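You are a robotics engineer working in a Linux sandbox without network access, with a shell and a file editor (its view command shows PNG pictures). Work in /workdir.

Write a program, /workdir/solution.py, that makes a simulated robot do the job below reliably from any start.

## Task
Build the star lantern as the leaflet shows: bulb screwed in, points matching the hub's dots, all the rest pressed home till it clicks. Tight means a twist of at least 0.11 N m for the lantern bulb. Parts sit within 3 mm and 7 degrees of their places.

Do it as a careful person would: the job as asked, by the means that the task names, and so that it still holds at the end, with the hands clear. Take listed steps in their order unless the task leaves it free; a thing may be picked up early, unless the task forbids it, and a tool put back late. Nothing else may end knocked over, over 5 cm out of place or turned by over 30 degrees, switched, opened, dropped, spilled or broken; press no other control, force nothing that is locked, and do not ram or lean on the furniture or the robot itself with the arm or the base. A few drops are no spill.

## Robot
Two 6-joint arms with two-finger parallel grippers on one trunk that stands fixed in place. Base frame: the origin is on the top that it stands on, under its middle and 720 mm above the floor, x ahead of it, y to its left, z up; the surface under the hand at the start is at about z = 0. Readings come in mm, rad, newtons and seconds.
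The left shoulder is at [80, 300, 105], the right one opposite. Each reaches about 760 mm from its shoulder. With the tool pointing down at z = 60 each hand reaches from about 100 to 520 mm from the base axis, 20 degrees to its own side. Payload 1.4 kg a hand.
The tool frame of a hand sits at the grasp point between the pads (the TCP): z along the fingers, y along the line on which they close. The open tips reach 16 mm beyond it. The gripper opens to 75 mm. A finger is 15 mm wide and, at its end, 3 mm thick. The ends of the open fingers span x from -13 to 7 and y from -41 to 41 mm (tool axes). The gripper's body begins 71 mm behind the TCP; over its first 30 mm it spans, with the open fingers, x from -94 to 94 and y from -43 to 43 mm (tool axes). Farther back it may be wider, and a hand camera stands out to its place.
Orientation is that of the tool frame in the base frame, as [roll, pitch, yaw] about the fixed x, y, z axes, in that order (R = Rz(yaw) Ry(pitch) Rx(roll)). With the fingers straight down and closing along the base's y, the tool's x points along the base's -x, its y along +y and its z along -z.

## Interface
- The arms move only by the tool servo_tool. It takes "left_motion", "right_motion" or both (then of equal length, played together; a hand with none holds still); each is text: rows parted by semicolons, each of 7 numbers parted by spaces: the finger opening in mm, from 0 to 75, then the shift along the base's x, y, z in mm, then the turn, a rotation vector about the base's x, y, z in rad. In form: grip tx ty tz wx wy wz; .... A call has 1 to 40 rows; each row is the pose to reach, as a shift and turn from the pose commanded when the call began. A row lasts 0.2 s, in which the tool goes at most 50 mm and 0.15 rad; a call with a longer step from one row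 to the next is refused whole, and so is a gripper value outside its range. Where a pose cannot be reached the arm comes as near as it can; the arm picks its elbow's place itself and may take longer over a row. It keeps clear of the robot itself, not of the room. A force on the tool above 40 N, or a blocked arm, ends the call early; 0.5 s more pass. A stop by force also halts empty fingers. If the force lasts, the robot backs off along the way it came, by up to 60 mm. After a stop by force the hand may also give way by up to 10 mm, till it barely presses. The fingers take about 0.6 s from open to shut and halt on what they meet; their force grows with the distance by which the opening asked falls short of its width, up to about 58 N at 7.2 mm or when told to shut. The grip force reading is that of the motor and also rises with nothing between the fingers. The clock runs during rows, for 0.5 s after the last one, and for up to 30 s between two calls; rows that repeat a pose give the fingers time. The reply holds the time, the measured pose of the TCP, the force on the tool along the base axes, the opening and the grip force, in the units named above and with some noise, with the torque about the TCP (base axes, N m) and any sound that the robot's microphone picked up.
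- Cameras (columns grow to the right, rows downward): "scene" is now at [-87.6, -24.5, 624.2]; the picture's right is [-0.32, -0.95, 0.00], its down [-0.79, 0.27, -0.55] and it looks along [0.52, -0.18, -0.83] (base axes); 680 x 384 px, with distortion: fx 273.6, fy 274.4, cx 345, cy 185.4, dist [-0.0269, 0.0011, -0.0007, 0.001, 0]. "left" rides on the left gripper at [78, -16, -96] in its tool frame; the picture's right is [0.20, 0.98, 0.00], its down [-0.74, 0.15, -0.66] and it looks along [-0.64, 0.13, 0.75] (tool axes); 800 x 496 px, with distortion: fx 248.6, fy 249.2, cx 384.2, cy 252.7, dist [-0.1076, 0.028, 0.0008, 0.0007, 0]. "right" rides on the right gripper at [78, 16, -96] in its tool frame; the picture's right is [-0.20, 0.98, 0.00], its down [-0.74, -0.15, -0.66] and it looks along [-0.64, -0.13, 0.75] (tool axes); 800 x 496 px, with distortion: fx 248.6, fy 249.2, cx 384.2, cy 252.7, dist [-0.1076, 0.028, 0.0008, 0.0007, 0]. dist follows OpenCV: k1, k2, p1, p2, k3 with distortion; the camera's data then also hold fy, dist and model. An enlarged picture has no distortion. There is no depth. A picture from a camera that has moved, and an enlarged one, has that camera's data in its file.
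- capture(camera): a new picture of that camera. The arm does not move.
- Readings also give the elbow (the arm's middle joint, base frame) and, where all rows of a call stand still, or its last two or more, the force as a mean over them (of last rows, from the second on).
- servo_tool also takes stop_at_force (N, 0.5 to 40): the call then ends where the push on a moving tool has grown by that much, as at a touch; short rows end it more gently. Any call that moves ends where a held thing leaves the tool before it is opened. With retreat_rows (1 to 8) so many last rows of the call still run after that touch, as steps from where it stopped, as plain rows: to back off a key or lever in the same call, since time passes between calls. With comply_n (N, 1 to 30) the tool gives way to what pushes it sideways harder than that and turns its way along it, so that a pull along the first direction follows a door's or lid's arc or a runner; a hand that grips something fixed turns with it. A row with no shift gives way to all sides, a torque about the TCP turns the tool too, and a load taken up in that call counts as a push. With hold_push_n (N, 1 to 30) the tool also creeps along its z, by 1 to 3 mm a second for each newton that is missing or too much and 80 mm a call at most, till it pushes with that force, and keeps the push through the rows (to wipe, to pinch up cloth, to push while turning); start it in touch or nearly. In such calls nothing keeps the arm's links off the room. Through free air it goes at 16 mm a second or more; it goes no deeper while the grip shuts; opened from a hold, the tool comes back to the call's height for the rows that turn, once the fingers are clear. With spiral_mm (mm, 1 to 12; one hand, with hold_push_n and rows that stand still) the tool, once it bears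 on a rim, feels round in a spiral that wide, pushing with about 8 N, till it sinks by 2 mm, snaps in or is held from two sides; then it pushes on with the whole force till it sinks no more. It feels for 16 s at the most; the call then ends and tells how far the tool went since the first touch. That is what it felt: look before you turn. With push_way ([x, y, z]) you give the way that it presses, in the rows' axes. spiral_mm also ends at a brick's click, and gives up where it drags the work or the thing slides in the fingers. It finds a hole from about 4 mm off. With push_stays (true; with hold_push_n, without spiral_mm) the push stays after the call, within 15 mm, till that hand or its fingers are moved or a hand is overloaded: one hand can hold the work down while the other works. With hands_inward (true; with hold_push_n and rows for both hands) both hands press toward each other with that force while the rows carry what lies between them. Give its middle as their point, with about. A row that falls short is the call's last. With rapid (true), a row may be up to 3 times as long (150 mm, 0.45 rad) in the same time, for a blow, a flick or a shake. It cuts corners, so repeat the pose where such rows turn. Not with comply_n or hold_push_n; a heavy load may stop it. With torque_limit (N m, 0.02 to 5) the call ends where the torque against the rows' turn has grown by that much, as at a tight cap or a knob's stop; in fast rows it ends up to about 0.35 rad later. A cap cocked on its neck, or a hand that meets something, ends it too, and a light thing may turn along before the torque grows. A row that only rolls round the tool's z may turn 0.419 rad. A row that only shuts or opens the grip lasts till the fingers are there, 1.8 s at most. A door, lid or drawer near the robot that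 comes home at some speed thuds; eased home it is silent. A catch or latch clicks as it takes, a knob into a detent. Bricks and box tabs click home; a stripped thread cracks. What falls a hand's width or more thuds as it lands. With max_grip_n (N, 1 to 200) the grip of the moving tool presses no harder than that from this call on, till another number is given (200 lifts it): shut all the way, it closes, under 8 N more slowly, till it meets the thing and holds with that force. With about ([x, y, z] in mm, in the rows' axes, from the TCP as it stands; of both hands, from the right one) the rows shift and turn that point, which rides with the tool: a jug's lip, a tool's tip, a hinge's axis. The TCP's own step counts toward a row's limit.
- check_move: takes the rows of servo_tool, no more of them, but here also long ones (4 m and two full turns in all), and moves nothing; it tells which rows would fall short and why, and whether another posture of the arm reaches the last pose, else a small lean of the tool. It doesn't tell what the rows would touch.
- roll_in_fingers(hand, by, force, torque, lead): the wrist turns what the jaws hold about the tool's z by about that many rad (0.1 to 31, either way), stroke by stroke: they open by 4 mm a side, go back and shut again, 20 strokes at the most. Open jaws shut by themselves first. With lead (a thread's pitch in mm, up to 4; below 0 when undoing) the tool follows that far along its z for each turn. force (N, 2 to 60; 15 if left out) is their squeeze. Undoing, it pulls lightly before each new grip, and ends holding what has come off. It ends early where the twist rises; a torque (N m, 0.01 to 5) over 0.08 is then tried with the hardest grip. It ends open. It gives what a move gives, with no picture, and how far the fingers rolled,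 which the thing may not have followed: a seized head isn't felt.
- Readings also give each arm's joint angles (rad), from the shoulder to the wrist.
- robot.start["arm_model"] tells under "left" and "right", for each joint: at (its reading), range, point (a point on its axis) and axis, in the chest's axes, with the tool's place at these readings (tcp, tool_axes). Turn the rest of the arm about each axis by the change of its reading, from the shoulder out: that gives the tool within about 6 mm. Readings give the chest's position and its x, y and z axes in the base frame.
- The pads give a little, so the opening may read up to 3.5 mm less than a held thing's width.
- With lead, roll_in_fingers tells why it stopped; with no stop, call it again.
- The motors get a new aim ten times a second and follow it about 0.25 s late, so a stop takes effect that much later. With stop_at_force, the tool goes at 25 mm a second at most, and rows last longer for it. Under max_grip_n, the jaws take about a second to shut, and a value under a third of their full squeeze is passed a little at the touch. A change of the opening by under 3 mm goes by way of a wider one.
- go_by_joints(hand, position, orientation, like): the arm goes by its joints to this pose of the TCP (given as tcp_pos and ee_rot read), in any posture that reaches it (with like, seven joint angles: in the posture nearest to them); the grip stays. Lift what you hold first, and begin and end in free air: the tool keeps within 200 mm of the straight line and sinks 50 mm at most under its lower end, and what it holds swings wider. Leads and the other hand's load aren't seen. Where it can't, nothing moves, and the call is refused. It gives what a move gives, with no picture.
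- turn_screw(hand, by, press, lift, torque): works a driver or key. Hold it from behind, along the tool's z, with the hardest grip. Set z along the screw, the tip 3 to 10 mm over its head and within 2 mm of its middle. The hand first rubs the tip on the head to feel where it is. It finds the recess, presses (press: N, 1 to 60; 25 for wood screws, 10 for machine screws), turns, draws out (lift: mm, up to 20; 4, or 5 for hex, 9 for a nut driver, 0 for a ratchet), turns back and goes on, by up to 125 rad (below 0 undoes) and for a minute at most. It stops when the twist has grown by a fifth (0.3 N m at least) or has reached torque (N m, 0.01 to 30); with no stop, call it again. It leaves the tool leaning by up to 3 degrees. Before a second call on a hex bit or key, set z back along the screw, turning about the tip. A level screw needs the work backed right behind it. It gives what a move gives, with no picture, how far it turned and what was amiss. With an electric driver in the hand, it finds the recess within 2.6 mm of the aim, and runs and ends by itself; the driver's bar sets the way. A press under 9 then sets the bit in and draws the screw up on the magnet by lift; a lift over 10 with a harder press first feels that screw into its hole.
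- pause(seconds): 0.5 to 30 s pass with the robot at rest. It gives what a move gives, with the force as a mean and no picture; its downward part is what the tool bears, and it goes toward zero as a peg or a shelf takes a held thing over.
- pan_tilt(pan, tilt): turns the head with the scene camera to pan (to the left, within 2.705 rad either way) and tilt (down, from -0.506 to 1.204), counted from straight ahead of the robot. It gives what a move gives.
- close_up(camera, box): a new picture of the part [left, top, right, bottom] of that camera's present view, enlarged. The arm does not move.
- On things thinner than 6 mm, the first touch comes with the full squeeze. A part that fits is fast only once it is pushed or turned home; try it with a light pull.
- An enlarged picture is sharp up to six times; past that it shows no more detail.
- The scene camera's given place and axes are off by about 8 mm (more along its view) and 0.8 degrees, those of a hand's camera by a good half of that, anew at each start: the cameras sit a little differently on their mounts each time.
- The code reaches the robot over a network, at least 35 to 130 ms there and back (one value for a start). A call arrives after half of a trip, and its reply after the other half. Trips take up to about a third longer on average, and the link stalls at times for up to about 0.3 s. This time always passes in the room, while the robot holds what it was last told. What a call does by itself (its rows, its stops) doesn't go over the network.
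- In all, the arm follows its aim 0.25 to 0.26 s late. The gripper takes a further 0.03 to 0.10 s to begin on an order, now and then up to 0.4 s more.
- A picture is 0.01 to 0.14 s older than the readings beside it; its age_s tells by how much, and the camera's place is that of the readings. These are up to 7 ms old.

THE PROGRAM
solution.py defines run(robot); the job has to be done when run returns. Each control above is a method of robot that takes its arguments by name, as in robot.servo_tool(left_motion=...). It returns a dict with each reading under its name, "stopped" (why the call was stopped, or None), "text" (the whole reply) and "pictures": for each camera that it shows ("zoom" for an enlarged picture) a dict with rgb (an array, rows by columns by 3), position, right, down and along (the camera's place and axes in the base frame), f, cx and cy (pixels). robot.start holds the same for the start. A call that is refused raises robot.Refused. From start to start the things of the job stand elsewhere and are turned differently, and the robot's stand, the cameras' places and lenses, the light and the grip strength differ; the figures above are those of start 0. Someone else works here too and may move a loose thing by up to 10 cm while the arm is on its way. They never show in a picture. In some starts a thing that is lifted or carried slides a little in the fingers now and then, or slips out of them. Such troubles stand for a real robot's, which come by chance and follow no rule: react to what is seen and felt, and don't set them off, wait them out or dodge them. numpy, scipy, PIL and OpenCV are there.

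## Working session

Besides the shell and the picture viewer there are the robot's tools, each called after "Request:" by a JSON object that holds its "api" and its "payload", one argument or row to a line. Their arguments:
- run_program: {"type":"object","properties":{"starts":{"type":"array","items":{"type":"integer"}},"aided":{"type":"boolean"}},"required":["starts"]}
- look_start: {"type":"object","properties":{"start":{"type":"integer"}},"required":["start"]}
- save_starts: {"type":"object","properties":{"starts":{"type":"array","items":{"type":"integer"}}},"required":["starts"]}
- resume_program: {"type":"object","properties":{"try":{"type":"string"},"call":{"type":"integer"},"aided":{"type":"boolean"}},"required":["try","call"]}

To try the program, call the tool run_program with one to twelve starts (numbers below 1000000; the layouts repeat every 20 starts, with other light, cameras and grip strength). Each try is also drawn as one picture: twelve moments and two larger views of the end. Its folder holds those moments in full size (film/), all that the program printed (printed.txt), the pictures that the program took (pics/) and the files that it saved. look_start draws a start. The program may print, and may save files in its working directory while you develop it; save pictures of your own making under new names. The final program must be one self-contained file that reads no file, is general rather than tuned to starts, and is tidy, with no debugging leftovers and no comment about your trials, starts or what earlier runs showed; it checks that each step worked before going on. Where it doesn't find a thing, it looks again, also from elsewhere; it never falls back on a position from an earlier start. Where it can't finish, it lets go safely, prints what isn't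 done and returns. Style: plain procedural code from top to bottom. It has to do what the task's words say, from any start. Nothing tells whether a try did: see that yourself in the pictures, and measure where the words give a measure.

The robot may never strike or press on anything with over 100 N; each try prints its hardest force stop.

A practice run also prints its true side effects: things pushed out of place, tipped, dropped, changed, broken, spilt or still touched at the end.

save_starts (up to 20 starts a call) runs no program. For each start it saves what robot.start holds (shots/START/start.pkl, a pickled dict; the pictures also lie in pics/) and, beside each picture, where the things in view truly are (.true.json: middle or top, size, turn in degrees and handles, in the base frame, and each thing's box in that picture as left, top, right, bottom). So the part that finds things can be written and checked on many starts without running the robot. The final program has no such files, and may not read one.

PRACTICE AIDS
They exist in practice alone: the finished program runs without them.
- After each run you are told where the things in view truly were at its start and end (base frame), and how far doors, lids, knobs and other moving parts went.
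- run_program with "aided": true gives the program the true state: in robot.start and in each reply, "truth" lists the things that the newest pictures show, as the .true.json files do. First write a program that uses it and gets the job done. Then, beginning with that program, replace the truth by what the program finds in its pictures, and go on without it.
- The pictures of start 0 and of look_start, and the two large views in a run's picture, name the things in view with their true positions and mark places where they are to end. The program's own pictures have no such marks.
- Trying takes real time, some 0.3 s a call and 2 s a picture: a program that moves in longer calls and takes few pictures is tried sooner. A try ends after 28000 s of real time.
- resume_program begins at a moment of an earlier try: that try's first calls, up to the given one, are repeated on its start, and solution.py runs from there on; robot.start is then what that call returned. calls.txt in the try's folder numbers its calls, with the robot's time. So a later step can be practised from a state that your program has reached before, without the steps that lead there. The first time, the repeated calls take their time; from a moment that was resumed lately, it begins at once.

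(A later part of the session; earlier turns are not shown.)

Request:
{"api": "run_program", "payload": {
  "starts": [0,1,2,4,6,7,16,19],
  "aided": true
}}

```text
start 0: the program ran to its end; ended at 1 s after 2 calls; force stops 0; side effects: none; picture: runs/014_start0/film.png
truly, at the start (base frame, mm): red star point middle [623.0, 161.0, 13.0], turned -161.0 degrees; yellow star point middle [144.0, 110.0, 13.0], turned 43.0 degrees; yellow star point middle [451.0, 117.0, 22.0], turned 61.0 degrees; green star point middle [371.0, 329.0, 13.0], turned -138.0 degrees; green star point middle [325.0, 197.0, 22.0], turned 50.0 degrees; lantern bulb middle [436.0, -18.0, 26.0], turned 175.0 degrees; short battery middle [448.0, -325.0, 24.0], turned 150.0 degrees; short battery middle [347.0, -466.0, 24.0], turned -100.0 degrees; locking ring middle [347.0, -243.0, 19.0], turned 107.0 degrees; lantern dome middle [157.0, -464.0, 30.0], turned 166.0 degrees; tassel middle [179.0, -253.0, 9.0], turned 22.0 degrees; tassel middle [263.0, -297.0, 18.0], turned 13.0 degrees; hanging loop middle [276.0, -430.0, 30.0], turned -90.0 degrees; lantern hub middle [377.0, -100.0, 19.0], turned -90.0 degrees; black project board middle [385.0, -100.0, 15.0], turned -90.0 degrees; star lantern leaflet middle [653.0, -410.0, 133.0], turned -90.0 degrees
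truly, at the end (base frame, mm): red star point middle [623.0, 161.0, 13.0], turned -161.0 degrees; yellow star point middle [144.0, 110.0, 13.0], turned 43.0 degrees; yellow star point middle [451.0, 117.0, 22.0], turned 61.0 degrees; green star point middle [371.0, 329.0, 13.0], turned -138.0 degrees; green star point middle [325.0, 197.0, 22.0], turned 50.0 degrees; lantern bulb middle [436.0, -18.0, 26.0], turned 175.0 degrees; short battery middle [448.0, -325.0, 24.0], turned 150.0 degrees; short battery middle [347.0, -466.0, 24.0], turned -100.0 degrees; locking ring middle [347.0, -243.0, 19.0], turned 107.0 degrees; lantern dome middle [157.0, -464.0, 30.0], turned 166.0 degrees; tassel middle [179.0, -253.0, 9.0], turned 22.0 degrees; tassel middle [263.0, -297.0, 18.0], turned 13.0 degrees; hanging loop middle [276.0, -430.0, 30.0], turned -90.0 degrees; lantern hub middle [377.0, -100.0, 19.0], turned -90.0 degrees; black project board middle [385.0, -100.0, 15.0], turned -90.0 degrees; star lantern leaflet middle [653.0, -410.0, 133.0], turned -90.0 degrees
 + half)
  File "solution.py", line 715, in enlarge
    picture = listen(job, job["robot"].close_up(camera=camera, box=box))["pictures"]["zoom"]
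              ~~~~~~^^^^^^^^^^^^^^^^^^^^^^^^^^^^^^^^^^^^^^^^^^^^^^^^^^^^
  File "solution.py", line 608, in listen
    dbg_reading(job, reply)
    ~~~~~~~~~~~^^^^^^^^^^^^
  File "solution.py", line 1888, in dbg_reading
    dbg_note("TEXT", reading["stopped"], " | ".join(extra)[:600], reading["left_ft_force"], reading["right_ft_force"])
                                                                  ~~~~~~~^^^^^^^^^^^^^^^^^
KeyError: 'left_ft_force'

start 1: the program ran to its end; ended at 2 s after 2 calls; force stops 0; side effects: none; picture: runs/014_start1/film.png
truly, at the start (base frame, mm): red star point middle [177.0, -148.0, 13.0], turned 89.0 degrees; yellow star point middle [481.0, 27.0, 22.0], turned 26.0 degrees; yellow star point middle [322.0, 155.0, 22.0], turned -70.0 degrees; green star point middle [521.0, 226.0, 13.0], turned -170.0 degrees; green star point middle [346.0, -55.0, 22.0], turned 111.0 degrees; lantern bulb middle [174.0, -371.0, 17.0], turned 81.0 degrees; short battery middle [534.0, -451.0, 24.0], turned 40.0 degrees; short battery middle [510.0, -484.0, 24.0], turned -13.0 degrees; locking ring middle [438.0, -350.0, 19.0], turned -49.0 degrees; lantern dome middle [452.0, -595.0, 37.0], turned -121.0 degrees; tassel middle [197.0, -233.0, 9.0], turned -148.0 degrees; tassel middle [265.0, -234.0, 18.0], turned -15.0 degrees; hanging loop middle [276.0, -530.0, 30.0], turned -90.0 degrees; lantern hub middle [377.0, -200.0, 19.0], turned -90.0 degrees; black project board middle [385.0, -200.0, 15.0], turned -90.0 degrees
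truly, at the end (base frame, mm): red star point middle [177.0, -148.0, 13.0], turned 89.0 degrees; yellow star point middle [481.0, 27.0, 22.0], turned 26.0 degrees; yellow star point middle [322.0, 155.0, 22.0], turned -70.0 degrees; green star point middle [521.0, 226.0, 13.0], turned -170.0 degrees; green star point middle [346.0, -55.0, 22.0], turned 111.0 degrees; lantern bulb middle [174.0, -371.0, 17.0], turned 81.0 degrees; short battery middle [534.0, -451.0, 24.0], turned 40.0 degrees; short battery middle [510.0, -484.0, 24.0], turned -13.0 degrees; locking ring middle [438.0, -350.0, 19.0], turned -49.0 degrees; lantern dome middle [452.0, -595.0, 37.0], turned -121.0 degrees; tassel middle [197.0, -233.0, 9.0], turned -148.0 degrees; tassel middle [265.0, -234.0, 18.0], turned -15.0 degrees; hanging loop middle [276.0, -530.0, 30.0], turned -90.0 degrees; lantern hub middle [377.0, -200.0, 19.0], turned -90.0 degrees; black project board middle [385.0, -200.0, 15.0], turned -90.0 degrees
 + half)
  File "solution.py", line 715, in enlarge
    picture = listen(job, job["robot"].close_up(camera=camera, box=box))["pictures"]["zoom"]
              ~~~~~~^^^^^^^^^^^^^^^^^^^^^^^^^^^^^^^^^^^^^^^^^^^^^^^^^^^^
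  File "solution.py", line 608, in listen
    dbg_reading(job, reply)
    ~~~~~~~~~~~^^^^^^^^^^^^
  File "solution.py", line 1888, in dbg_reading
    dbg_note("TEXT", reading["stopped"], " | ".join(extra)[:600], reading["left_ft_force"], reading["right_ft_force"])
                                                                  ~~~~~~~^^^^^^^^^^^^^^^^^
KeyError: 'left_ft_force'

start 2: the program ran to its end; ended at 2 s after 2 calls; force stops 0; side effects: none; picture: runs/014_start2/film.png
truly, at the start (base frame, mm): red star point middle [300.0, 347.0, 22.0], turned 154.0 degrees; yellow star point middle [282.0, 523.0, 22.0], turned 103.0 degrees; yellow star point middle [205.0, 252.0, 22.0], turned -92.0 degrees; green star point middle [404.0, 552.0, 17.0], turned -76.0 degrees; green star point middle [124.0, 140.0, 13.0], turned -35.0 degrees; lantern bulb middle [451.0, 224.0, 26.0], turned 91.0 degrees; short battery middle [390.0, -13.0, 24.0], turned -36.0 degrees; short battery middle [451.0, 112.0, 24.0], turned -131.0 degrees; locking ring middle [364.0, -118.0, 19.0], turned 92.0 degrees; lantern dome middle [415.0, -252.0, 36.0], turned 156.0 degrees; tassel middle [310.0, -43.0, 18.0], turned 90.0 degrees; tassel middle [136.0, -218.0, 9.0], turned -62.0 degrees; hanging loop middle [226.0, -180.0, 30.0], turned -90.0 degrees; lantern hub middle [327.0, 150.0, 19.0], turned -90.0 degrees; black project board middle [335.0, 150.0, 15.0], turned -90.0 degrees; small yellow t-shirt middle [606.0, 229.0, 32.0], its own corners (two of the hem, then the upper outer ends) [[527.0, 225.0, 1.0], [599.0, 233.0, 1.0], [655.0, 131.0, 1.0], [551.0, 306.0, 1.0]], the middle of its top edge [690.0, 206.0, 5.0], 21% lying open
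truly, at the end (base frame, mm): red star point middle [300.0, 347.0, 22.0], turned 154.0 degrees; yellow star point middle [282.0, 523.0, 22.0], turned 103.0 degrees; yellow star point middle [205.0, 252.0, 22.0], turned -92.0 degrees; green star point middle [404.0, 552.0, 17.0], turned -76.0 degrees; green star point middle [124.0, 140.0, 13.0], turned -35.0 degrees; lantern bulb middle [451.0, 224.0, 26.0], turned 91.0 degrees; short battery middle [390.0, -13.0, 24.0], turned -36.0 degrees; short battery middle [451.0, 112.0, 24.0], turned -131.0 degrees; locking ring middle [364.0, -118.0, 19.0], turned 92.0 degrees; lantern dome middle [415.0, -252.0, 36.0], turned 156.0 degrees; tassel middle [310.0, -43.0, 18.0], turned 90.0 degrees; tassel middle [136.0, -218.0, 9.0], turned -62.0 degrees; hanging loop middle [226.0, -180.0, 30.0], turned -90.0 degrees; lantern hub middle [327.0, 150.0, 19.0], turned -90.0 degrees; black project board middle [335.0, 150.0, 15.0], turned -90.0 degrees; small yellow t-shirt middle [606.0, 229.0, 32.0], its own corners (two of the hem, then the upper outer ends) [[527.0, 225.0, 1.0], [599.0, 233.0, 1.0], [655.0, 131.0, 1.0], [551.0, 306.0, 1.0]], the middle of its top edge [690.0, 206.0, 5.0], 21% lying open
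 + half)
  File "solution.py", line 715, in enlarge
    picture = listen(job, job["robot"].close_up(camera=camera, box=box))["pictures"]["zoom"]
              ~~~~~~^^^^^^^^^^^^^^^^^^^^^^^^^^^^^^^^^^^^^^^^^^^^^^^^^^^^
  File "solution.py", line 608, in listen
    dbg_reading(job, reply)
    ~~~~~~~~~~~^^^^^^^^^^^^
  File "solution.py", line 1888, in dbg_reading
    dbg_note("TEXT", reading["stopped"], " | ".join(extra)[:600], reading["left_ft_force"], reading["right_ft_force"])
                                                                  ~~~~~~~^^^^^^^^^^^^^^^^^
KeyError: 'left_ft_force'

start 4: the program ran to its end; ended at 1 s after 2 calls; force stops 0; side effects: none; picture: runs/014_start4/film.png
truly, at the start (base frame, mm): red star point middle [398.0, 180.0, 22.0], turned 9.0 degrees; yellow star point middle [170.0, -21.0, 21.0], turned -83.0 degrees; yellow star point middle [288.0, 167.0, 22.0], turned -115.0 degrees; green star point middle [484.0, 326.0, 22.0], turned 163.0 degrees; green star point middle [130.0, 181.0, 14.0], turned 65.0 degrees; lantern bulb middle [180.0, -111.0, 26.0], turned -115.0 degrees; short battery middle [256.0, -290.0, 24.0], turned -150.0 degrees; short battery middle [454.0, -218.0, 24.0], turned 175.0 degrees; locking ring middle [359.0, -191.0, 19.0], turned 23.0 degrees; lantern dome middle [389.0, -332.0, 39.0], turned -28.0 degrees; tassel middle [327.0, -492.0, 9.0], turned -14.0 degrees; tassel middle [145.0, -279.0, 9.0], turned 175.0 degrees; hanging loop middle [226.0, -380.0, 30.0], turned -90.0 degrees; star lantern leaflet middle [603.0, -360.0, 133.0], turned -90.0 degrees; lantern hub middle [327.0, -50.0, 19.0], turned -90.0 degrees; black project board middle [335.0, -50.0, 15.0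], turned -90.0 degrees
truly, at the end (base frame, mm): red star point middle [398.0, 180.0, 22.0], turned 9.0 degrees; yellow star point middle [170.0, -21.0, 21.0], turned -83.0 degrees; yellow star point middle [288.0, 167.0, 22.0], turned -115.0 degrees; green star point middle [484.0, 326.0, 22.0], turned 163.0 degrees; green star point middle [130.0, 181.0, 14.0], turned 65.0 degrees; lantern bulb middle [180.0, -111.0, 26.0], turned -115.0 degrees; short battery middle [256.0, -290.0, 24.0], turned -150.0 degrees; short battery middle [454.0, -218.0, 24.0], turned 175.0 degrees; locking ring middle [359.0, -191.0, 19.0], turned 23.0 degrees; lantern dome middle [389.0, -332.0, 39.0], turned -28.0 degrees; tassel middle [327.0, -492.0, 9.0], turned -14.0 degrees; tassel middle [145.0, -279.0, 9.0], turned 175.0 degrees; hanging loop middle [226.0, -380.0, 30.0], turned -90.0 degrees; star lantern leaflet middle [603.0, -360.0, 133.0], turned -90.0 degrees; lantern hub middle [327.0, -50.0, 19.0], turned -90.0 degrees; black project board middle [335.0, -50.0, 15.0], turned -90.0 degrees
 + half)
  File "solution.py", line 715, in enlarge
    picture = listen(job, job["robot"].close_up(camera=camera, box=box))["pictures"]["zoom"]
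              ~~~~~~^^^^^^^^^^^^^^^^^^^^^^^^^^^^^^^^^^^^^^^^^^^^^^^^^^^^
  File "solution.py", line 608, in listen
    dbg_reading(job, reply)
    ~~~~~~~~~~~^^^^^^^^^^^^
  File "solution.py", line 1888, in dbg_reading
    dbg_note("TEXT", reading["stopped"], " | ".join(extra)[:600], reading["left_ft_force"], reading["right_ft_force"])
                                                                  ~~~~~~~^^^^^^^^^^^^^^^^^
KeyError: 'left_ft_force'

start 6: the program ran to its end; ended at 1 s after 2 calls; force stops 0; side effects: none; picture: runs/014_start6/film.png
truly, at the start (base frame, mm): red star point middle [498.0, 20.0, 22.0], turned 150.0 degrees; yellow star point middle [234.0, -89.0, 22.0], turned -132.0 degrees; yellow star point middle [639.0, 120.0, 13.0], turned 61.0 degrees; green star point middle [424.0, 206.0, 18.0], turned 153.0 degrees; green star point middle [382.0, -69.0, 22.0], turned 130.0 degrees; lantern bulb middle [520.0, -61.0, 26.0], turned -4.0 degrees; short battery middle [288.0, -272.0, 24.0], turned -161.0 degrees; short battery middle [318.0, -517.0, 24.0], turned 31.0 degrees; locking ring middle [435.0, -497.0, 19.0], turned 21.0 degrees; lantern dome middle [205.0, -376.0, 36.0], turned 33.0 degrees; tassel middle [500.0, -211.0, 18.0], turned 21.0 degrees; tassel middle [207.0, -283.0, 10.0], turned 105.0 degrees; hanging loop middle [276.0, -530.0, 30.0], turned -90.0 degrees; lantern hub middle [377.0, -200.0, 19.0], turned -90.0 degrees; black project board middle [385.0, -200.0, 15.0], turned -90.0 degrees; small yellow t-shirt middle [656.0, -121.0, 32.0], its own corners (two of the hem, then the upper outer ends) [[577.0, -125.0, 1.0], [649.0, -117.0, 1.0], [705.0, -219.0, 1.0], [601.0, -44.0,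 1.0]], the middle of its top edge [740.0, -144.0, 5.0], 21% lying open
truly, at the end (base frame, mm): red star point middle [498.0, 20.0, 22.0], turned 150.0 degrees; yellow star point middle [234.0, -89.0, 22.0], turned -132.0 degrees; yellow star point middle [639.0, 120.0, 13.0], turned 61.0 degrees; green star point middle [424.0, 206.0, 18.0], turned 153.0 degrees; green star point middle [382.0, -69.0, 22.0], turned 130.0 degrees; lantern bulb middle [520.0, -61.0, 26.0], turned -4.0 degrees; short battery middle [288.0, -272.0, 24.0], turned -161.0 degrees; short battery middle [318.0, -517.0, 24.0], turned 31.0 degrees; locking ring middle [435.0, -497.0, 19.0], turned 21.0 degrees; lantern dome middle [205.0, -376.0, 36.0], turned 33.0 degrees; tassel middle [500.0, -211.0, 18.0], turned 21.0 degrees; tassel middle [207.0, -283.0, 10.0], turned 105.0 degrees; hanging loop middle [276.0, -530.0, 30.0], turned -90.0 degrees; lantern hub middle [377.0, -200.0, 19.0], turned -90.0 degrees; black project board middle [385.0, -200.0, 15.0], turned -90.0 degrees; small yellow t-shirt middle [656.0, -121.0, 32.0], its own corners (two of the hem, then the upper outer ends) [[577.0, -125.0, 1.0], [649.0, -117.0, 1.0], [705.0, -219.0, 1.0], [601.0, -44.0, 1.0]], the middle of its top edge [740.0, -144.0, 5.0], 21% lying open
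 + half)
  File "solution.py", line 715, in enlarge
    picture = listen(job, job["robot"].close_up(camera=camera, box=box))["pictures"]["zoom"]
              ~~~~~~^^^^^^^^^^^^^^^^^^^^^^^^^^^^^^^^^^^^^^^^^^^^^^^^^^^^
  File "solution.py", line 608, in listen
    dbg_reading(job, reply)
    ~~~~~~~~~~~^^^^^^^^^^^^
  File "solution.py", line 1888, in dbg_reading
    dbg_note("TEXT", reading["stopped"], " | ".join(extra)[:600], reading["left_ft_force"], reading["right_ft_force"])
                                                                  ~~~~~~~^^^^^^^^^^^^^^^^^
KeyError: 'left_ft_force'

start 7: the program ran to its end; ended at 1 s after 2 calls; force stops 0; side effects: none; picture: runs/014_start7/film.png
truly, at the start (base frame, mm): red star point middle [348.0, 250.0, 22.0], turned -66.0 degrees; yellow star point middle [496.0, 165.0, 22.0], turned -157.0 degrees; yellow star point middle [216.0, 266.0, 20.0], turned -91.0 degrees; green star point middle [199.0, 12.0, 16.0], turned 174.0 degrees; green star point middle [151.0, -200.0, 13.0], turned -159.0 degrees; lantern bulb middle [501.0, -400.0, 26.0], turned 118.0 degrees; short battery middle [376.0, -514.0, 15.0], turned -156.0 degrees; short battery middle [394.0, -217.0, 24.0], turned -7.0 degrees; locking ring middle [268.0, -516.0, 15.0], turned 169.0 degrees; lantern dome middle [405.0, -430.0, 39.0], turned -90.0 degrees; tassel middle [192.0, -205.0, 9.0], turned 157.0 degrees; tassel middle [387.0, -334.0, 18.0], turned 137.0 degrees; hanging loop middle [276.0, -430.0, 30.0], turned -90.0 degrees; lantern hub middle [377.0, -100.0, 19.0], turned -90.0 degrees; black project board middle [385.0, -100.0, 15.0], turned -90.0 degrees; small yellow t-shirt middle [656.0, -21.0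, 32.0], its own corners (two of the hem, then the upper outer ends) [[577.0, -25.0, 1.0], [649.0, -17.0, 1.0], [705.0, -119.0, 1.0], [601.0, 56.0, 1.0]], the middle of its top edge [740.0, -44.0, 5.0], 21% lying open
truly, at the end (base frame, mm): red star point middle [348.0, 250.0, 22.0], turned -66.0 degrees; yellow star point middle [496.0, 165.0, 22.0], turned -157.0 degrees; yellow star point middle [216.0, 266.0, 20.0], turned -91.0 degrees; green star point middle [199.0, 12.0, 16.0], turned 174.0 degrees; green star point middle [151.0, -200.0, 13.0], turned -159.0 degrees; lantern bulb middle [501.0, -400.0, 26.0], turned 118.0 degrees; short battery middle [376.0, -514.0, 15.0], turned -156.0 degrees; short battery middle [394.0, -217.0, 24.0], turned -7.0 degrees; locking ring middle [268.0, -516.0, 15.0], turned 169.0 degrees; lantern dome middle [405.0, -430.0, 39.0], turned -90.0 degrees; tassel middle [192.0, -205.0, 9.0], turned 157.0 degrees; tassel middle [387.0, -334.0, 18.0], turned 137.0 degrees; hanging loop middle [276.0, -430.0, 30.0], turned -90.0 degrees; lantern hub middle [377.0, -100.0, 19.0], turned -90.0 degrees; black project board middle [385.0, -100.0, 15.0], turned -90.0 degrees; small yellow t-shirt middle [656.0, -21.0, 32.0], its own corners (two of the hem, then the upper outer ends) [[577.0, -25.0, 1.0], [649.0, -17.0, 1.0], [705.0, -119.0, 1.0], [601.0, 56.0, 1.0]], the middle of its top edge [740.0, -44.0, 5.0], 21% lying open
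 + half)
  File "solution.py", line 715, in enlarge
    picture = listen(job, job["robot"].close_up(camera=camera, box=box))["pictures"]["zoom"]
              ~~~~~~^^^^^^^^^^^^^^^^^^^^^^^^^^^^^^^^^^^^^^^^^^^^^^^^^^^^
  File "solution.py", line 608, in listen
    dbg_reading(job, reply)
    ~~~~~~~~~~~^^^^^^^^^^^^
  File "solution.py", line 1888, in dbg_reading
    dbg_note("TEXT", reading["stopped"], " | ".join(extra)[:600], reading["left_ft_force"], reading["right_ft_force"])
                                                                  ~~~~~~~^^^^^^^^^^^^^^^^^
KeyError: 'left_ft_force'

start 16: the program ran to its end; ended at 1 s after 2 calls; force stops 0; side effects: none; picture: runs/014_start16/film.png
truly, at the start (base frame, mm): red star point middle [565.0, 149.0, 19.0], turned -74.0 degrees; yellow star point middle [461.0, 25.0, 22.0], turned 96.0 degrees; yellow star point middle [244.0, 173.0, 22.0], turned -31.0 degrees; green star point middle [524.0, 257.0, 22.0], turned 103.0 degrees; green star point middle [138.0, -15.0, 13.0], turned -97.0 degrees; lantern bulb middle [234.0, -173.0, 26.0], turned -14.0 degrees; short battery middle [460.0, -499.0, 6.0], turned -180.0 degrees; short battery middle [344.0, -430.0, 24.0], turned -161.0 degrees; locking ring middle [411.0, -284.0, 19.0], turned 180.0 degrees; lantern dome middle [275.0, -270.0, 39.0], turned -66.0 degrees; tassel middle [182.0, -48.0, 9.0], turned 149.0 degrees; tassel middle [404.0, -515.0, 12.0], turned -2.0 degrees; hanging loop middle [276.0, -430.0, 30.0], turned -90.0 degrees; lantern hub middle [377.0, -100.0, 19.0], turned -90.0 degrees; black project board middle [385.0, -100.0, 15.0], turned -90.0 degrees; small yellow t-shirt middle [656.0, -21.0, 32.0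], its own corners (two of the hem, then the upper outer ends) [[577.0, -25.0, 1.0], [649.0, -17.0, 1.0], [705.0, -119.0, 1.0], [601.0, 56.0, 1.0]], the middle of its top edge [740.0, -44.0, 5.0], 21% lying open
truly, at the end (base frame, mm): red star point middle [565.0, 149.0, 19.0], turned -74.0 degrees; yellow star point middle [461.0, 25.0, 22.0], turned 96.0 degrees; yellow star point middle [244.0, 173.0, 22.0], turned -31.0 degrees; green star point middle [524.0, 257.0, 22.0], turned 103.0 degrees; green star point middle [138.0, -15.0, 13.0], turned -97.0 degrees; lantern bulb middle [234.0, -173.0, 26.0], turned -14.0 degrees; short battery middle [460.0, -499.0, 6.0], turned -180.0 degrees; short battery middle [344.0, -430.0, 24.0], turned -161.0 degrees; locking ring middle [411.0, -284.0, 19.0], turned 180.0 degrees; lantern dome middle [275.0, -270.0, 39.0], turned -66.0 degrees; tassel middle [182.0, -48.0, 9.0], turned 149.0 degrees; tassel middle [404.0, -515.0, 12.0], turned -2.0 degrees; hanging loop middle [276.0, -430.0, 30.0], turned -90.0 degrees; lantern hub middle [377.0, -100.0, 19.0], turned -90.0 degrees; black project board middle [385.0, -100.0, 15.0], turned -90.0 degrees; small yellow t-shirt middle [656.0, -21.0, 32.0], its own corners (two of the hem, then the upper outer ends) [[577.0, -25.0, 1.0], [649.0, -17.0, 1.0], [705.0, -119.0, 1.0], [601.0, 56.0, 1.0]], the middle of its top edge [740.0, -44.0, 5.0], 21% lying open
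 + half)
  File "solution.py", line 715, in enlarge
    picture = listen(job, job["robot"].close_up(camera=camera, box=box))["pictures"]["zoom"]
              ~~~~~~^^^^^^^^^^^^^^^^^^^^^^^^^^^^^^^^^^^^^^^^^^^^^^^^^^^^
  File "solution.py", line 608, in listen
    dbg_reading(job, reply)
    ~~~~~~~~~~~^^^^^^^^^^^^
  File "solution.py", line 1888, in dbg_reading
    dbg_note("TEXT", reading["stopped"], " | ".join(extra)[:600], reading["left_ft_force"], reading["right_ft_force"])
                                                                  ~~~~~~~^^^^^^^^^^^^^^^^^
KeyError: 'left_ft_force'

start 19: the program ran to its end; ended at 1 s after 2 calls; force stops 0; side effects: none; picture: runs/014_start19/film.png
truly, at the start (base frame, mm): red star point middle [480.0, 44.0, 16.0], turned -69.0 degrees; yellow star point middle [224.0, -41.0, 22.0], turned 128.0 degrees; yellow star point middle [192.0, 140.0, 22.0], turned 169.0 degrees; green star point middle [386.0, 175.0, 22.0], turned -138.0 degrees; green star point middle [374.0, -120.0, 22.0], turned 180.0 degrees; lantern bulb middle [413.0, -321.0, 26.0], turned -25.0 degrees; short battery middle [231.0, -304.0, 24.0], turned -155.0 degrees; short battery middle [406.0, -361.0, 24.0], turned 104.0 degrees; locking ring middle [313.0, -391.0, 19.0], turned 86.0 degrees; lantern dome middle [361.0, -609.0, 35.0], turned 159.0 degrees; tassel middle [97.0, -577.0, 9.0], turned 178.0 degrees; tassel middle [63.0, -513.0, 9.0], turned -77.0 degrees; hanging loop middle [176.0, -530.0, 30.0], turned -90.0 degrees; lantern hub middle [277.0, -200.0, 19.0], turned -90.0 degrees; black project board middle [285.0, -200.0, 15.0], turned -90.0 degrees; small yellow t-shirt middle [556.0, -121.0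, 32.0], its own corners (two of the hem, then the upper outer ends) [[477.0, -125.0, 1.0], [549.0, -117.0, 1.0], [605.0, -219.0, 1.0], [501.0, -44.0, 1.0]], the middle of its top edge [640.0, -144.0, 5.0], 21% lying open
truly, at the end (base frame, mm): red star point middle [480.0, 44.0, 16.0], turned -69.0 degrees; yellow star point middle [224.0, -41.0, 22.0], turned 128.0 degrees; yellow star point middle [192.0, 140.0, 22.0], turned 169.0 degrees; green star point middle [386.0, 175.0, 22.0], turned -138.0 degrees; green star point middle [374.0, -120.0, 22.0], turned 180.0 degrees; lantern bulb middle [413.0, -321.0, 26.0], turned -25.0 degrees; short battery middle [231.0, -304.0, 24.0], turned -155.0 degrees; short battery middle [406.0, -361.0, 24.0], turned 104.0 degrees; locking ring middle [313.0, -391.0, 19.0], turned 86.0 degrees; lantern dome middle [361.0, -609.0, 35.0], turned 159.0 degrees; tassel middle [97.0, -577.0, 9.0], turned 178.0 degrees; tassel middle [63.0, -513.0, 9.0], turned -77.0 degrees; hanging loop middle [176.0, -530.0, 30.0], turned -90.0 degrees; lantern hub middle [277.0, -200.0, 19.0], turned -90.0 degrees; black project board middle [285.0, -200.0, 15.0], turned -90.0 degrees; small yellow t-shirt middle [556.0, -121.0, 32.0], its own corners (two of the hem, then the upper outer ends) [[477.0, -125.0, 1.0], [549.0, -117.0, 1.0], [605.0, -219.0, 1.0], [501.0, -44.0, 1.0]], the middle of its top edge [640.0, -144.0, 5.0], 21% lying open
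 + half)
  File "solution.py", line 715, in enlarge
    picture = listen(job, job["robot"].close_up(camera=camera, box=box))["pictures"]["zoom"]
              ~~~~~~^^^^^^^^^^^^^^^^^^^^^^^^^^^^^^^^^^^^^^^^^^^^^^^^^^^^
  File "solution.py", line 608, in listen
    dbg_reading(job, reply)
    ~~~~~~~~~~~^^^^^^^^^^^^
  File "solution.py", line 1888, in dbg_reading
    dbg_note("TEXT", reading["stopped"], " | ".join(extra)[:600], reading["left_ft_force"], reading["right_ft_force"])
                                                                  ~~~~~~~^^^^^^^^^^^^^^^^^
KeyError: 'left_ft_force'
```

```bash
cd /workdir/dev; wc -l *.py; cat hooks.py; cat build.py
```

```text
   141 a_geo.py
    34 ana_fric.py
   135 b_kit.py
    14 build.py
   184 c_vis.py
   285 d_arm.py
    59 dbg.py
    21 e1.py
    44 e2.py
    28 e3.py
    22 e4.py
    17 e5.py
   200 e_find.py
     4 edit.py
   277 f_plan.py
    20 fit_arm.py
    23 fit_fing.py
     9 fit_hub.py
    19 fit_parts.py
   240 g2_mount.py
   316 g_skills.py
    92 h_main.py
    83 hooks.py
    14 lv.py
    10 mont.py
    16 ov.py
    25 sf.py
    56 shapes.py
    22 t_find.py
    10 t_maps.py
    27 t_ortho.py
    35 t_plan.py
    15 t_seat.py
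     7 truth.py
     6 x1.py
    28 x2.py
    42 x3.py
   111 x4.py
    40 xl.py
    60 xlib.py
  2791 total
import os, pickle, time, traceback
np.set_printoptions(suppress=True, linewidth=200)
DBG = dict(n=0, calls=0, view=None, im=None, t0=time.time(), views=[], job=None, truth=None)
STD = ("time", "left_", "right_", "left joints allow", "right joints allow", "chest", "head pan", "truth")
def dbg_note(*a):
    job = DBG["job"]
    with open("log.txt", "a") as f:
        print("[%d %.0fs p%d]" % (DBG["calls"], job["reading"]["time"] if job else 0, DBG["n"]), *a, file=f)
def dbg_reading(job, reading):
    DBG["job"] = job
    extra = [l for l in reading["text"].splitlines() if l.strip() and not l.startswith(STD)]
    if extra or reading["stopped"]:
        dbg_note("TEXT", reading["stopped"], " | ".join(extra)[:600], reading["left_ft_force"], reading["right_ft_force"])
def dbg_flush():
    if DBG["im"] is not None:
        os.makedirs("ov", exist_ok=True)
        im = DBG["im"]
        if DBG["last"] is not None:
            for mesh, T, covers, q in DBG["last"].values():
                L = outline(DBG["view"], mesh, T, covers, count=300)
                for u in pixels(DBG["view"], apply(T, L["spots"])):
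                    cv2.circle(im, tuple(int(round(v * 8)) for v in u), 8, (255, 255, 0) if q > .4 else (0, 0, 255), -1, cv2.LINE_AA, 3)
        cv2.imwrite("ov/%03d.jpg" % DBG["n"], im, [cv2.IMWRITE_JPEG_QUALITY, 85])
        DBG["im"] = None
def dbg_view(job, view, picture):
    dbg_flush()
    DBG.update(job=job, n=DBG["n"] + 1, view=view, im=view["rgb"][..., ::-1].copy(), last={})
    DBG["views"].append(dict({k: v for k, v in view.items() if k not in ("rgb", "tone", "maps")}, n=DBG["n"], calls=DBG["calls"], truth=DBG["truth"], state=pickle.dumps(dbg_state(job))))
def dbg_state(job):
    return {k: ({a: b for a, b in v.items() if a not in ("pictures", "arm_model", "truth")} if k == "reading" else v) for k, v in job.items() if k != "robot"}
def dbg_fit(view, mesh, T, covers, quality):
    if view is DBG["view"]:
        key = len(mesh["points"])
        if key not in DBG["last"] or DBG["last"][key][3] < quality:
            DBG["last"][key] = mesh, T, [(m, inv(view["pose"]) @ U) for m, U in covers], quality
def dbg_save():
    pickle.dump(DBG["views"], open("views.pkl", "wb"))
def dbg_checkpoint(job, tag):
    dbg_note("CHECKPOINT", tag, "real %.0f" % (time.time() - DBG["t0"]))
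    pickle.dump(dict(dbg_state(job), lens={c: dict(p, rgb=np.zeros(p["rgb"].shape[:2] + (0,), np.uint8)) for c, p in job["robot"].start["pictures"].items()}), open("state_%d.pkl" % DBG["calls"], "wb"))
    dbg_save()
class Counting:
    def __init__(s, robot):
        s._r = robot; s.start = robot.start; s.Refused = robot.Refused
    def __getattr__(s, name):
        def call(**k):
            DBG["calls"] += 1
            r = getattr(s._r, name)(**k)
            if "truth" in r: DBG["truth"] = r["truth"]
            return r
        return call
NAME = {'red star point':'red point','yellow star point':'yellow point','green star point':'green point','lantern bulb':'bulb','short battery':'battery','locking ring':'ring','lantern dome':'dome','tassel':'tassel','hanging loop':'loop'}
def tbulb():
    t = [t for t in DBG["truth"] or [] if "bulb" in t["name"]]
    return (t[0]["centre"], t[0]["yaw"], t[0]["tilt"]) if t else None
def dbg_state_of(job, part, star, seat, tag, *more):
    kind = part["kind"]
    off, turn = off_seat(kind, pose_of(job, part), true_seat(job, kind, star, seat))
    way = more[0] if more else seat[:3, 0]
    dbg_note("  >>", kind, tag, np.array([off @ way, off @ np.cross(UP, way), off[2] - JOINT[kind][0]]).round(1), turn.round(1), *(np.round(m, 2) for m in more))
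def dbg_stock(job):
    for part in job["parts"]:
        dbg_note("STOCK", part["kind"], middle_of(part["kind"], pose_of(job, part)).round(), pose_of(job, part)[2, :3].round(2))
    dbg_note("MISSING", [k for k in KEY_COLOUR if missing(job, k) > 0])
_prepare = prepare
def prepare(job):
    r = _prepare(job); dbg_stock(job); return r
_fit_step = fit_step
def fit_step(job, kind, seat):
    dbg_checkpoint(job, kind)
    t = job["reading"]["time"]
    ok = _fit_step(job, kind, seat)
    dbg_note("STEP", kind, ok, "%.0fs" % (job["reading"]["time"] - t))
    if not ok: print("FAILED", kind)
    return ok or "point" not in kind
_run = run
def run(robot):
    try:
        robot = Counting(robot)
        (dev_run if "dev_run" in globals() else _run)(robot)
    except Exception:
        dbg_note(traceback.format_exc()); print(traceback.format_exc()[-600:])
    dbg_flush(); dbg_save(); dbg_note("END real %.0f" % (time.time() - DBG["t0"]))
import sys,re
# build.py final | build.py dev [extra.py]
src=''
for f in 'a_geo b_kit c_vis d_arm e_find f_plan g_skills g2_mount h_main'.split():
    t=open('/workdir/dev/%s.py'%f).read()
    t=re.sub(r'^from [a-h]2?_\w+ import \*\n','',t,flags=re.M)
    src+=t.strip('\n')+'\n\n\n'
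if sys.argv[1]=='final':
    src=re.sub(r'^ *dbg_\w+\(.*\n','',src,flags=re.M)
else:
    src+=open('/workdir/dev/hooks.py').read()
    for f in sys.argv[2:]: src+='\n'+open(f).read()
open('/workdir/solution.py','w').write(src.rstrip('\n')+'\n')
compile(src,'solution.py','exec')
```

```bash
cd /workdir/dev; cat a_geo.py b_kit.py
```

```text
import functools
import math

import cv2
import numpy as np
from scipy.spatial.transform import Rotation

cv2.setNumThreads(1)


# ---------------------------------------------------------------- frames (4 x 4, mm and rad)

def frame(place=(0, 0, 0), turn=(0, 0, 0)):
    T = np.eye(4)
    T[:3, :3] = Rotation.from_rotvec(np.array(turn, float)).as_matrix()
    T[:3, 3] = place
    return T


def shift(x=0.0, y=0.0, z=0.0):
    T = np.eye(4)
    T[:3, 3] = x, y, z
    return T


def spin(axis, degrees):
    i, j = {"x": (1, 2), "y": (2, 0), "z": (0, 1)}[axis]
    c, s = math.cos(math.radians(degrees)), math.sin(math.radians(degrees))
    T = np.eye(4)
    T[i, i], T[i, j], T[j, i], T[j, j] = c, -s, s, c
    return T


def inv(T):
    U = np.eye(4)
    U[:3, :3] = T[:3, :3].T
    U[:3, 3] = -T[:3, :3].T @ T[:3, 3]
    return U


def apply(T, points):
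    return np.asarray(points, float) @ T[:3, :3].T + T[:3, 3]


def turn_of(T):
    return Rotation.from_matrix(T[:3, :3]).as_rotvec()


def norm(v):
    return float(np.linalg.norm(v))


def unit(v):
    return v / (np.linalg.norm(v, axis=-1, keepdims=True) + 1e-12)


def angle(a, b):
    return math.degrees(math.acos(np.clip(unit(np.asarray(a, float)) @ unit(np.asarray(b, float)), -1, 1)))


def yaw_of(T):
    return math.degrees(math.atan2(T[1, 0], T[0, 0]))


def wrap(degrees, period=360.0):
    return (degrees + period / 2) % period - period / 2


def turn_between(a, b):
    """The smallest turn, as a rotation vector, that takes direction a to direction b."""
    return unit(np.cross(a, b)) * math.radians(angle(a, b))


def turned(T, turn, about):
    return frame(about, turn) @ shift(*-np.asarray(about, float)) @ T


# ---------------------------------------------------------------- meshes

ANY, WHITE, GOLD, RED, GREEN, PINK, BLUE, DARK, METAL, WOOD = range(10)


def loft(rings, colours, sharp=None):
    """Quads between rings of equal length. The rings run anticlockwise about the way in which the outer skin goes."""
    rings = np.array(rings, float)
    m, n = rings.shape[:2]
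    index = np.arange(m * n).reshape(m, n)
    ahead = np.roll(index, -1, 1)
    quads = np.stack([index[:-1], ahead[:-1], ahead[1:], index[1:]], -1).reshape(-1, 4)
    face = np.arange((m - 1) * n).reshape(m - 1, n)
    across = np.stack([index[1:-1], ahead[1:-1], face[1:], face[:-1]], -1).reshape(-1, 4)
    along = np.stack([index[1:], index[:-1], face, np.roll(face, 1, 1)], -1).reshape(-1, 4)
    creases = np.isin(np.repeat(np.arange(1, m - 1), n), range(m) if sharp is None else sharp)
    return dict(points=rings.reshape(-1, 3), quads=quads, colour=np.repeat(np.broadcast_to(colours, m - 1), n),
                edges=np.vstack([across, along]), crease=np.r_[creases, np.full(len(along), n <= 6)])


def lathe(profile, colours, sharp=None, n=24, at=np.eye(4)):
    a = np.arange(n) * 2 * np.pi / n
    return loft([apply(at, np.c_[r * np.cos(a), r * np.sin(a), np.full(n, z)]) for r, z in profile], colours, sharp)


def level(outline, z):
    return np.c_[outline, np.full(len(outline), z)]


def prism(outline, low, high, colour, sharp=None):
    middle = np.broadcast_to(np.mean(outline, 0), np.shape(outline))
    return loft([level(middle, low), level(outline, low), level(outline, high), level(middle, high)], colour, sharp)


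def oblong(x0, x1, half):
    return np.array([[x0, -half], [x1, -half], [x1, half], [x0, half]], float)


def disc(x, y, z, r, colour, around):
    return lathe([(r + 0.3, z + 0.02), (r, z + 0.03), (0, z + 0.04)], [around, colour], n=12, at=shift(x, y))


def wire(a, b, r, colour):
    a, b = np.array(a, float), np.array(b, float)
    at = frame(a, turn_between([0, 0, 1], b - a))
    return lathe([(r, z) for z in np.linspace(0, norm(b - a), 2 + int(abs(b[2] - a[2]) / 3))], colour, [], 8, at)


def moved(mesh, T):
    return dict(mesh, points=apply(T, mesh["points"]))


def join(*pieces):
    points, quads, edges, p, q = [], [], [], 0, 0
    for piece in pieces:
        points.append(piece["points"])
        quads.append(piece["quads"] + p)
        edges.append(piece["edges"] + [p, p, q, q])
        p, q = p + len(piece["points"]), q + len(piece["quads"])
    return dict(points=np.vstack(points), quads=np.vstack(quads), edges=np.vstack(edges),
                colour=np.concatenate([piece["colour"] for piece in pieces]),
                crease=np.concatenate([piece["crease"] for piece in pieces]))


from a_geo import *
# ---------------------------------------------------------------- the kit
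# The hub's frame lies under its middle on the board, x toward the red side. A point's frame lies under the middle of
# its broad end, x toward its tip. A tassel's and the loop's lie under the square hole, x away from the star.

BOARD_TOP = 9.0
FAR_WALL, SIDE_WALL = 372.0, 640.0
LEAFLET, SHIRT = (174.0, -524.0, -98.0), (178.0, -30.0, 175.0)  # behind the board: near edge, right end, left end
SIDE_COLOURS = (RED, GOLD, GREEN, GREEN, GOLD)


def hub_mesh():
    corners = np.radians(36 + 72 * np.arange(5))
    pieces = [prism(61.8 * np.c_[np.cos(corners), np.sin(corners)], 0.7, 5, WHITE),
              lathe([(32, 5), (32, 19.6), (29, 19.6), (29, 5)], WHITE, n=32),
              lathe([(7, 5), (7, 18.3), (5.7, 18.3), (5.7, 5)], METAL, n=16)]
    for s in (-1, 1):
        pieces.append(lathe([(8.7, 5), (8.7, 14.9), (6.3, 14.9), (6.3, 5)], WHITE, n=20, at=shift(y=18.5 * s)))
        for k, colour in enumerate(SIDE_COLOURS):
            pieces.append(moved(disc(45, 22.5 * s, 5.3, 3.55, colour, WHITE), spin("z", 72 * k)))
            pieces.append(lathe([(3, 5), (3, 11.9), (2, 12.8), (0, 12.8)], WHITE, [2], 10, spin("z", 72 * k) @ shift(41.5, 8 * s)))
    return join(*pieces)


def point_mesh(colour):
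    rim = np.array([[0, -27], [13.5, -27], [73.7, -4.9], [73.7, 4.9], [13.5, 27], [0, 27]], float)
    trim = level(rim + 0.36 * np.array([[-1, -1], [0, -1], [1, -1], [1, 1], [0, 1], [-1, 1]]), 15.75)
    apex, ridge = [14, 0, 25.2], [54, 0, 16]
    roof = loft(np.linspace(level(np.array([rim[0], rim[1], ridge[:2], rim[4], rim[5]]), 15.6), np.tile([14, 0, 24.7], (5, 1)), 5), colour)
    roof["crease"][:] = False
    pieces = [prism(rim, 0.1, 15.6, colour, [1]), prism(oblong(-17.5, 0, 16.15), 5.3, 10.85, colour), roof]
    pieces += [disc(-9.4, y, 10.85, 3.3, DARK, colour) for y in (-8, 8)]
    pieces += [wire(trim[k], trim[k - 1], 1, GOLD) for k in range(6)]
    pieces += [wire(trim[k], apex, 1, GOLD) for k in (0, 1, 4, 5)] + [wire(apex, ridge, 1, GOLD)]
    if colour != GOLD:
        pieces.append(loft([level(oblong(64 - half, 64 + half, half), z) for half, z in ((2.5, 15.6), (2.5, 20.6), (1.6, 21.6), (0, 21.6))],
                           GOLD, [2]))
    return join(*pieces)


def eye_mesh():
    outer, inner = oblong(-6.85, 6.85, 6.85), oblong(-2.8, 2.8, 2.8)
    between = (outer + inner) / 2
    return loft([level(between, 0.4), level(outer, 0.4), level(outer, 9.5), level(inner, 9.5), level(inner, 0.4),
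                 level(between, 0.4)], GOLD)


TASSEL_AXIS = shift(z=-4.3) @ spin("y", 90)


def tassel_mesh():
    body = [(0, 14), (4, 14), (6.9, 16), (6.9, 23.3), (6.2, 23.3), (6.2, 26.8), (6, 26.8), (9.8, 37.9), (12.4, 65), (0, 65)]
    return join(eye_mesh(), prism(oblong(6.85, 17.8, 1.85), 1.2, 4.2, GOLD, []),
                lathe(body, [PINK] * 3 + [GOLD] * 3 + [PINK] * 3, [3, 6, 8], 16, TASSEL_AXIS))


def loop_mesh():
    hoop = [(10, 0.8), (12.1, 0.8), (12.1, 3.7), (8.4, 3.7), (8.4, 0.8), (10, 0.8)]
    return join(eye_mesh(), lathe(hoop, GOLD, at=shift(17.5)))


def finger_mesh(gap):
    """Both fingers in the tool's frame, up to where they meet the gripper's body."""
    pieces = []
    for s in (1, -1):
        rings = []
        for z, back, front, thick, inset in ((-58, -75, 8.5, 27, 3), (-40, -51, 8.4, 16.9, 1.6), (-12, -26.5, 7.6, 6.3, 0),
                                             (15, -6.2, 7, 2.2, 0), (16, -4.2, 5, 1.9, 0)):
            y = gap / 2 + inset
            section = np.array([[back, y], [front, y], [front, gap / 2 + thick], [back, y + 1.5]]) * [1, s]
            rings.append(level(section[::s], z))
        pieces.append(loft(rings + [np.tile(rings[-1].mean(0), (4, 1))], DARK))
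        pieces[-1]["crease"][:] = False
    return join(*pieces)


def board_mesh():
    """The board with the pins round the hub, its cups and its posts, in the hub's frame."""
    pieces = [prism(oblong(-158, 162, 380), -BOARD_TOP, 0, DARK)]
    for k in range(5):
        pieces += [lathe([(3.1, 0), (3.1, 4.8), (0, 4.8)], WOOD, n=8, at=spin("z", 72 * k) @ shift(53.5, y)) for y in (-32, 32)]
    pieces += [lathe([(10, 0), (10, high), (0, high)], WOOD, n=12, at=shift(110, y)) for y, high in ((-190, 12), (-255, 8), (-320, 8))]
    pieces += [moved(prism(oblong(-6, 6, 6), 0, 19, WOOD), shift(-70, y)) for y in (-200, -265)]
    pieces.append(moved(prism(oblong(-17, 17, 6), 0, 15, WOOD), shift(-107, -330)))
    return join(*pieces)


HUB, BOARD = hub_mesh(), board_mesh()
MESH = {
    "hub": HUB,
    "bulb": lathe([(0, 0), (2.9, 0), (5, 1.7), (5, 10), (6, 10), (9, 12), (9, 26), (7.5, 31), (4, 34), (0, 34)],
                  [METAL] * 3 + [WHITE] * 6, [3, 8]),
    "battery": lathe([(0, 0.4), (6, 0.4), (6, 19.3), (6, 28), (2.2, 28), (2.2, 29.4), (0, 29.4)], [BLUE] * 2 + [METAL] * 4, [2, 3]),
    "red point": point_mesh(RED),
    "yellow point": point_mesh(GOLD),
    "green point": point_mesh(GREEN),
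    "ring": lathe([(40, 0.6), (49.2, 0.6), (49.2, 2.4), (35.6, 2.4), (35.6, 19.4), (32.2, 19.4), (32.2, 0.6), (40, 0.6)],
                  GOLD, [2, 4, 5], 32),
    "dome": join(lathe([(0, 0), (39, 0), (39, 27.2), (36.9, 33.6), (27, 40), (16, 44), (0, 45)], WHITE, [], 32),
                 lathe([(8.7, 43), (8.7, 55.4), (4.7, 59.5), (0, 59.5)], RED, [], 16)),
    "tassel": tassel_mesh(),
    "loop": loop_mesh(),
}
MIDDLE = {kind: (mesh["points"].min(0) + mesh["points"].max(0)) / 2 for kind, mesh in MESH.items()}
RADIUS = {kind: np.linalg.norm(mesh["points"] - MIDDLE[kind], axis=1).max() for kind, mesh in MESH.items()}
ROUND = ("bulb", "battery", "ring", "dome")


def point_seat(side):
    return spin("z", 72 * side) @ shift(50.8)


# The leaflet's steps in their order, each with its seat in the hub's frame.
STEPS = [("bulb", shift(z=10.5)), ("battery", shift(0, -18.5, 5)), ("battery", shift(0, 18.5, 5)),
         ("red point", point_seat(0)), ("yellow point", point_seat(1)), ("yellow point", point_seat(4)),
         ("green point", point_seat(2)), ("green point", point_seat(3)), ("ring", shift(z=13)), ("dome", shift(z=16.3)),
         ("tassel", point_seat(2) @ shift(64, 0, 16)), ("tassel", point_seat(3) @ shift(64, 0, 16)),
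         ("loop", point_seat(0) @ shift(64, 0, 16))]


def resting(kind, attitude):
    """The pose of a part that lies so turned on the level z = 0, with its middle over the origin."""
    x, y, _ = apply(attitude, MIDDLE[kind])
    return shift(-x, -y, -apply(attitude, MESH[kind]["points"])[:, 2].min()) @ attitude


def ways_to_lie(kind):
    """The poses in which a part may be found: for each attitude a list of them, every 20 degrees round."""
    attitudes = [np.eye(4)]
    if kind == "tassel":
        attitudes = [spin("y", -5) @ spin("x", roll) for roll in (0, 70, -70, 180)] + [spin("y", 90)]
    elif kind in ("bulb", "battery"):
        attitudes.append(spin("y", 90))
    return [[resting(kind, spin("z", yaw) @ attitude) for yaw in (range(0, 360, 20) if kind not in ROUND or attitude[2, 2] < 0.5 else [0])]
            for attitude in attitudes]
```

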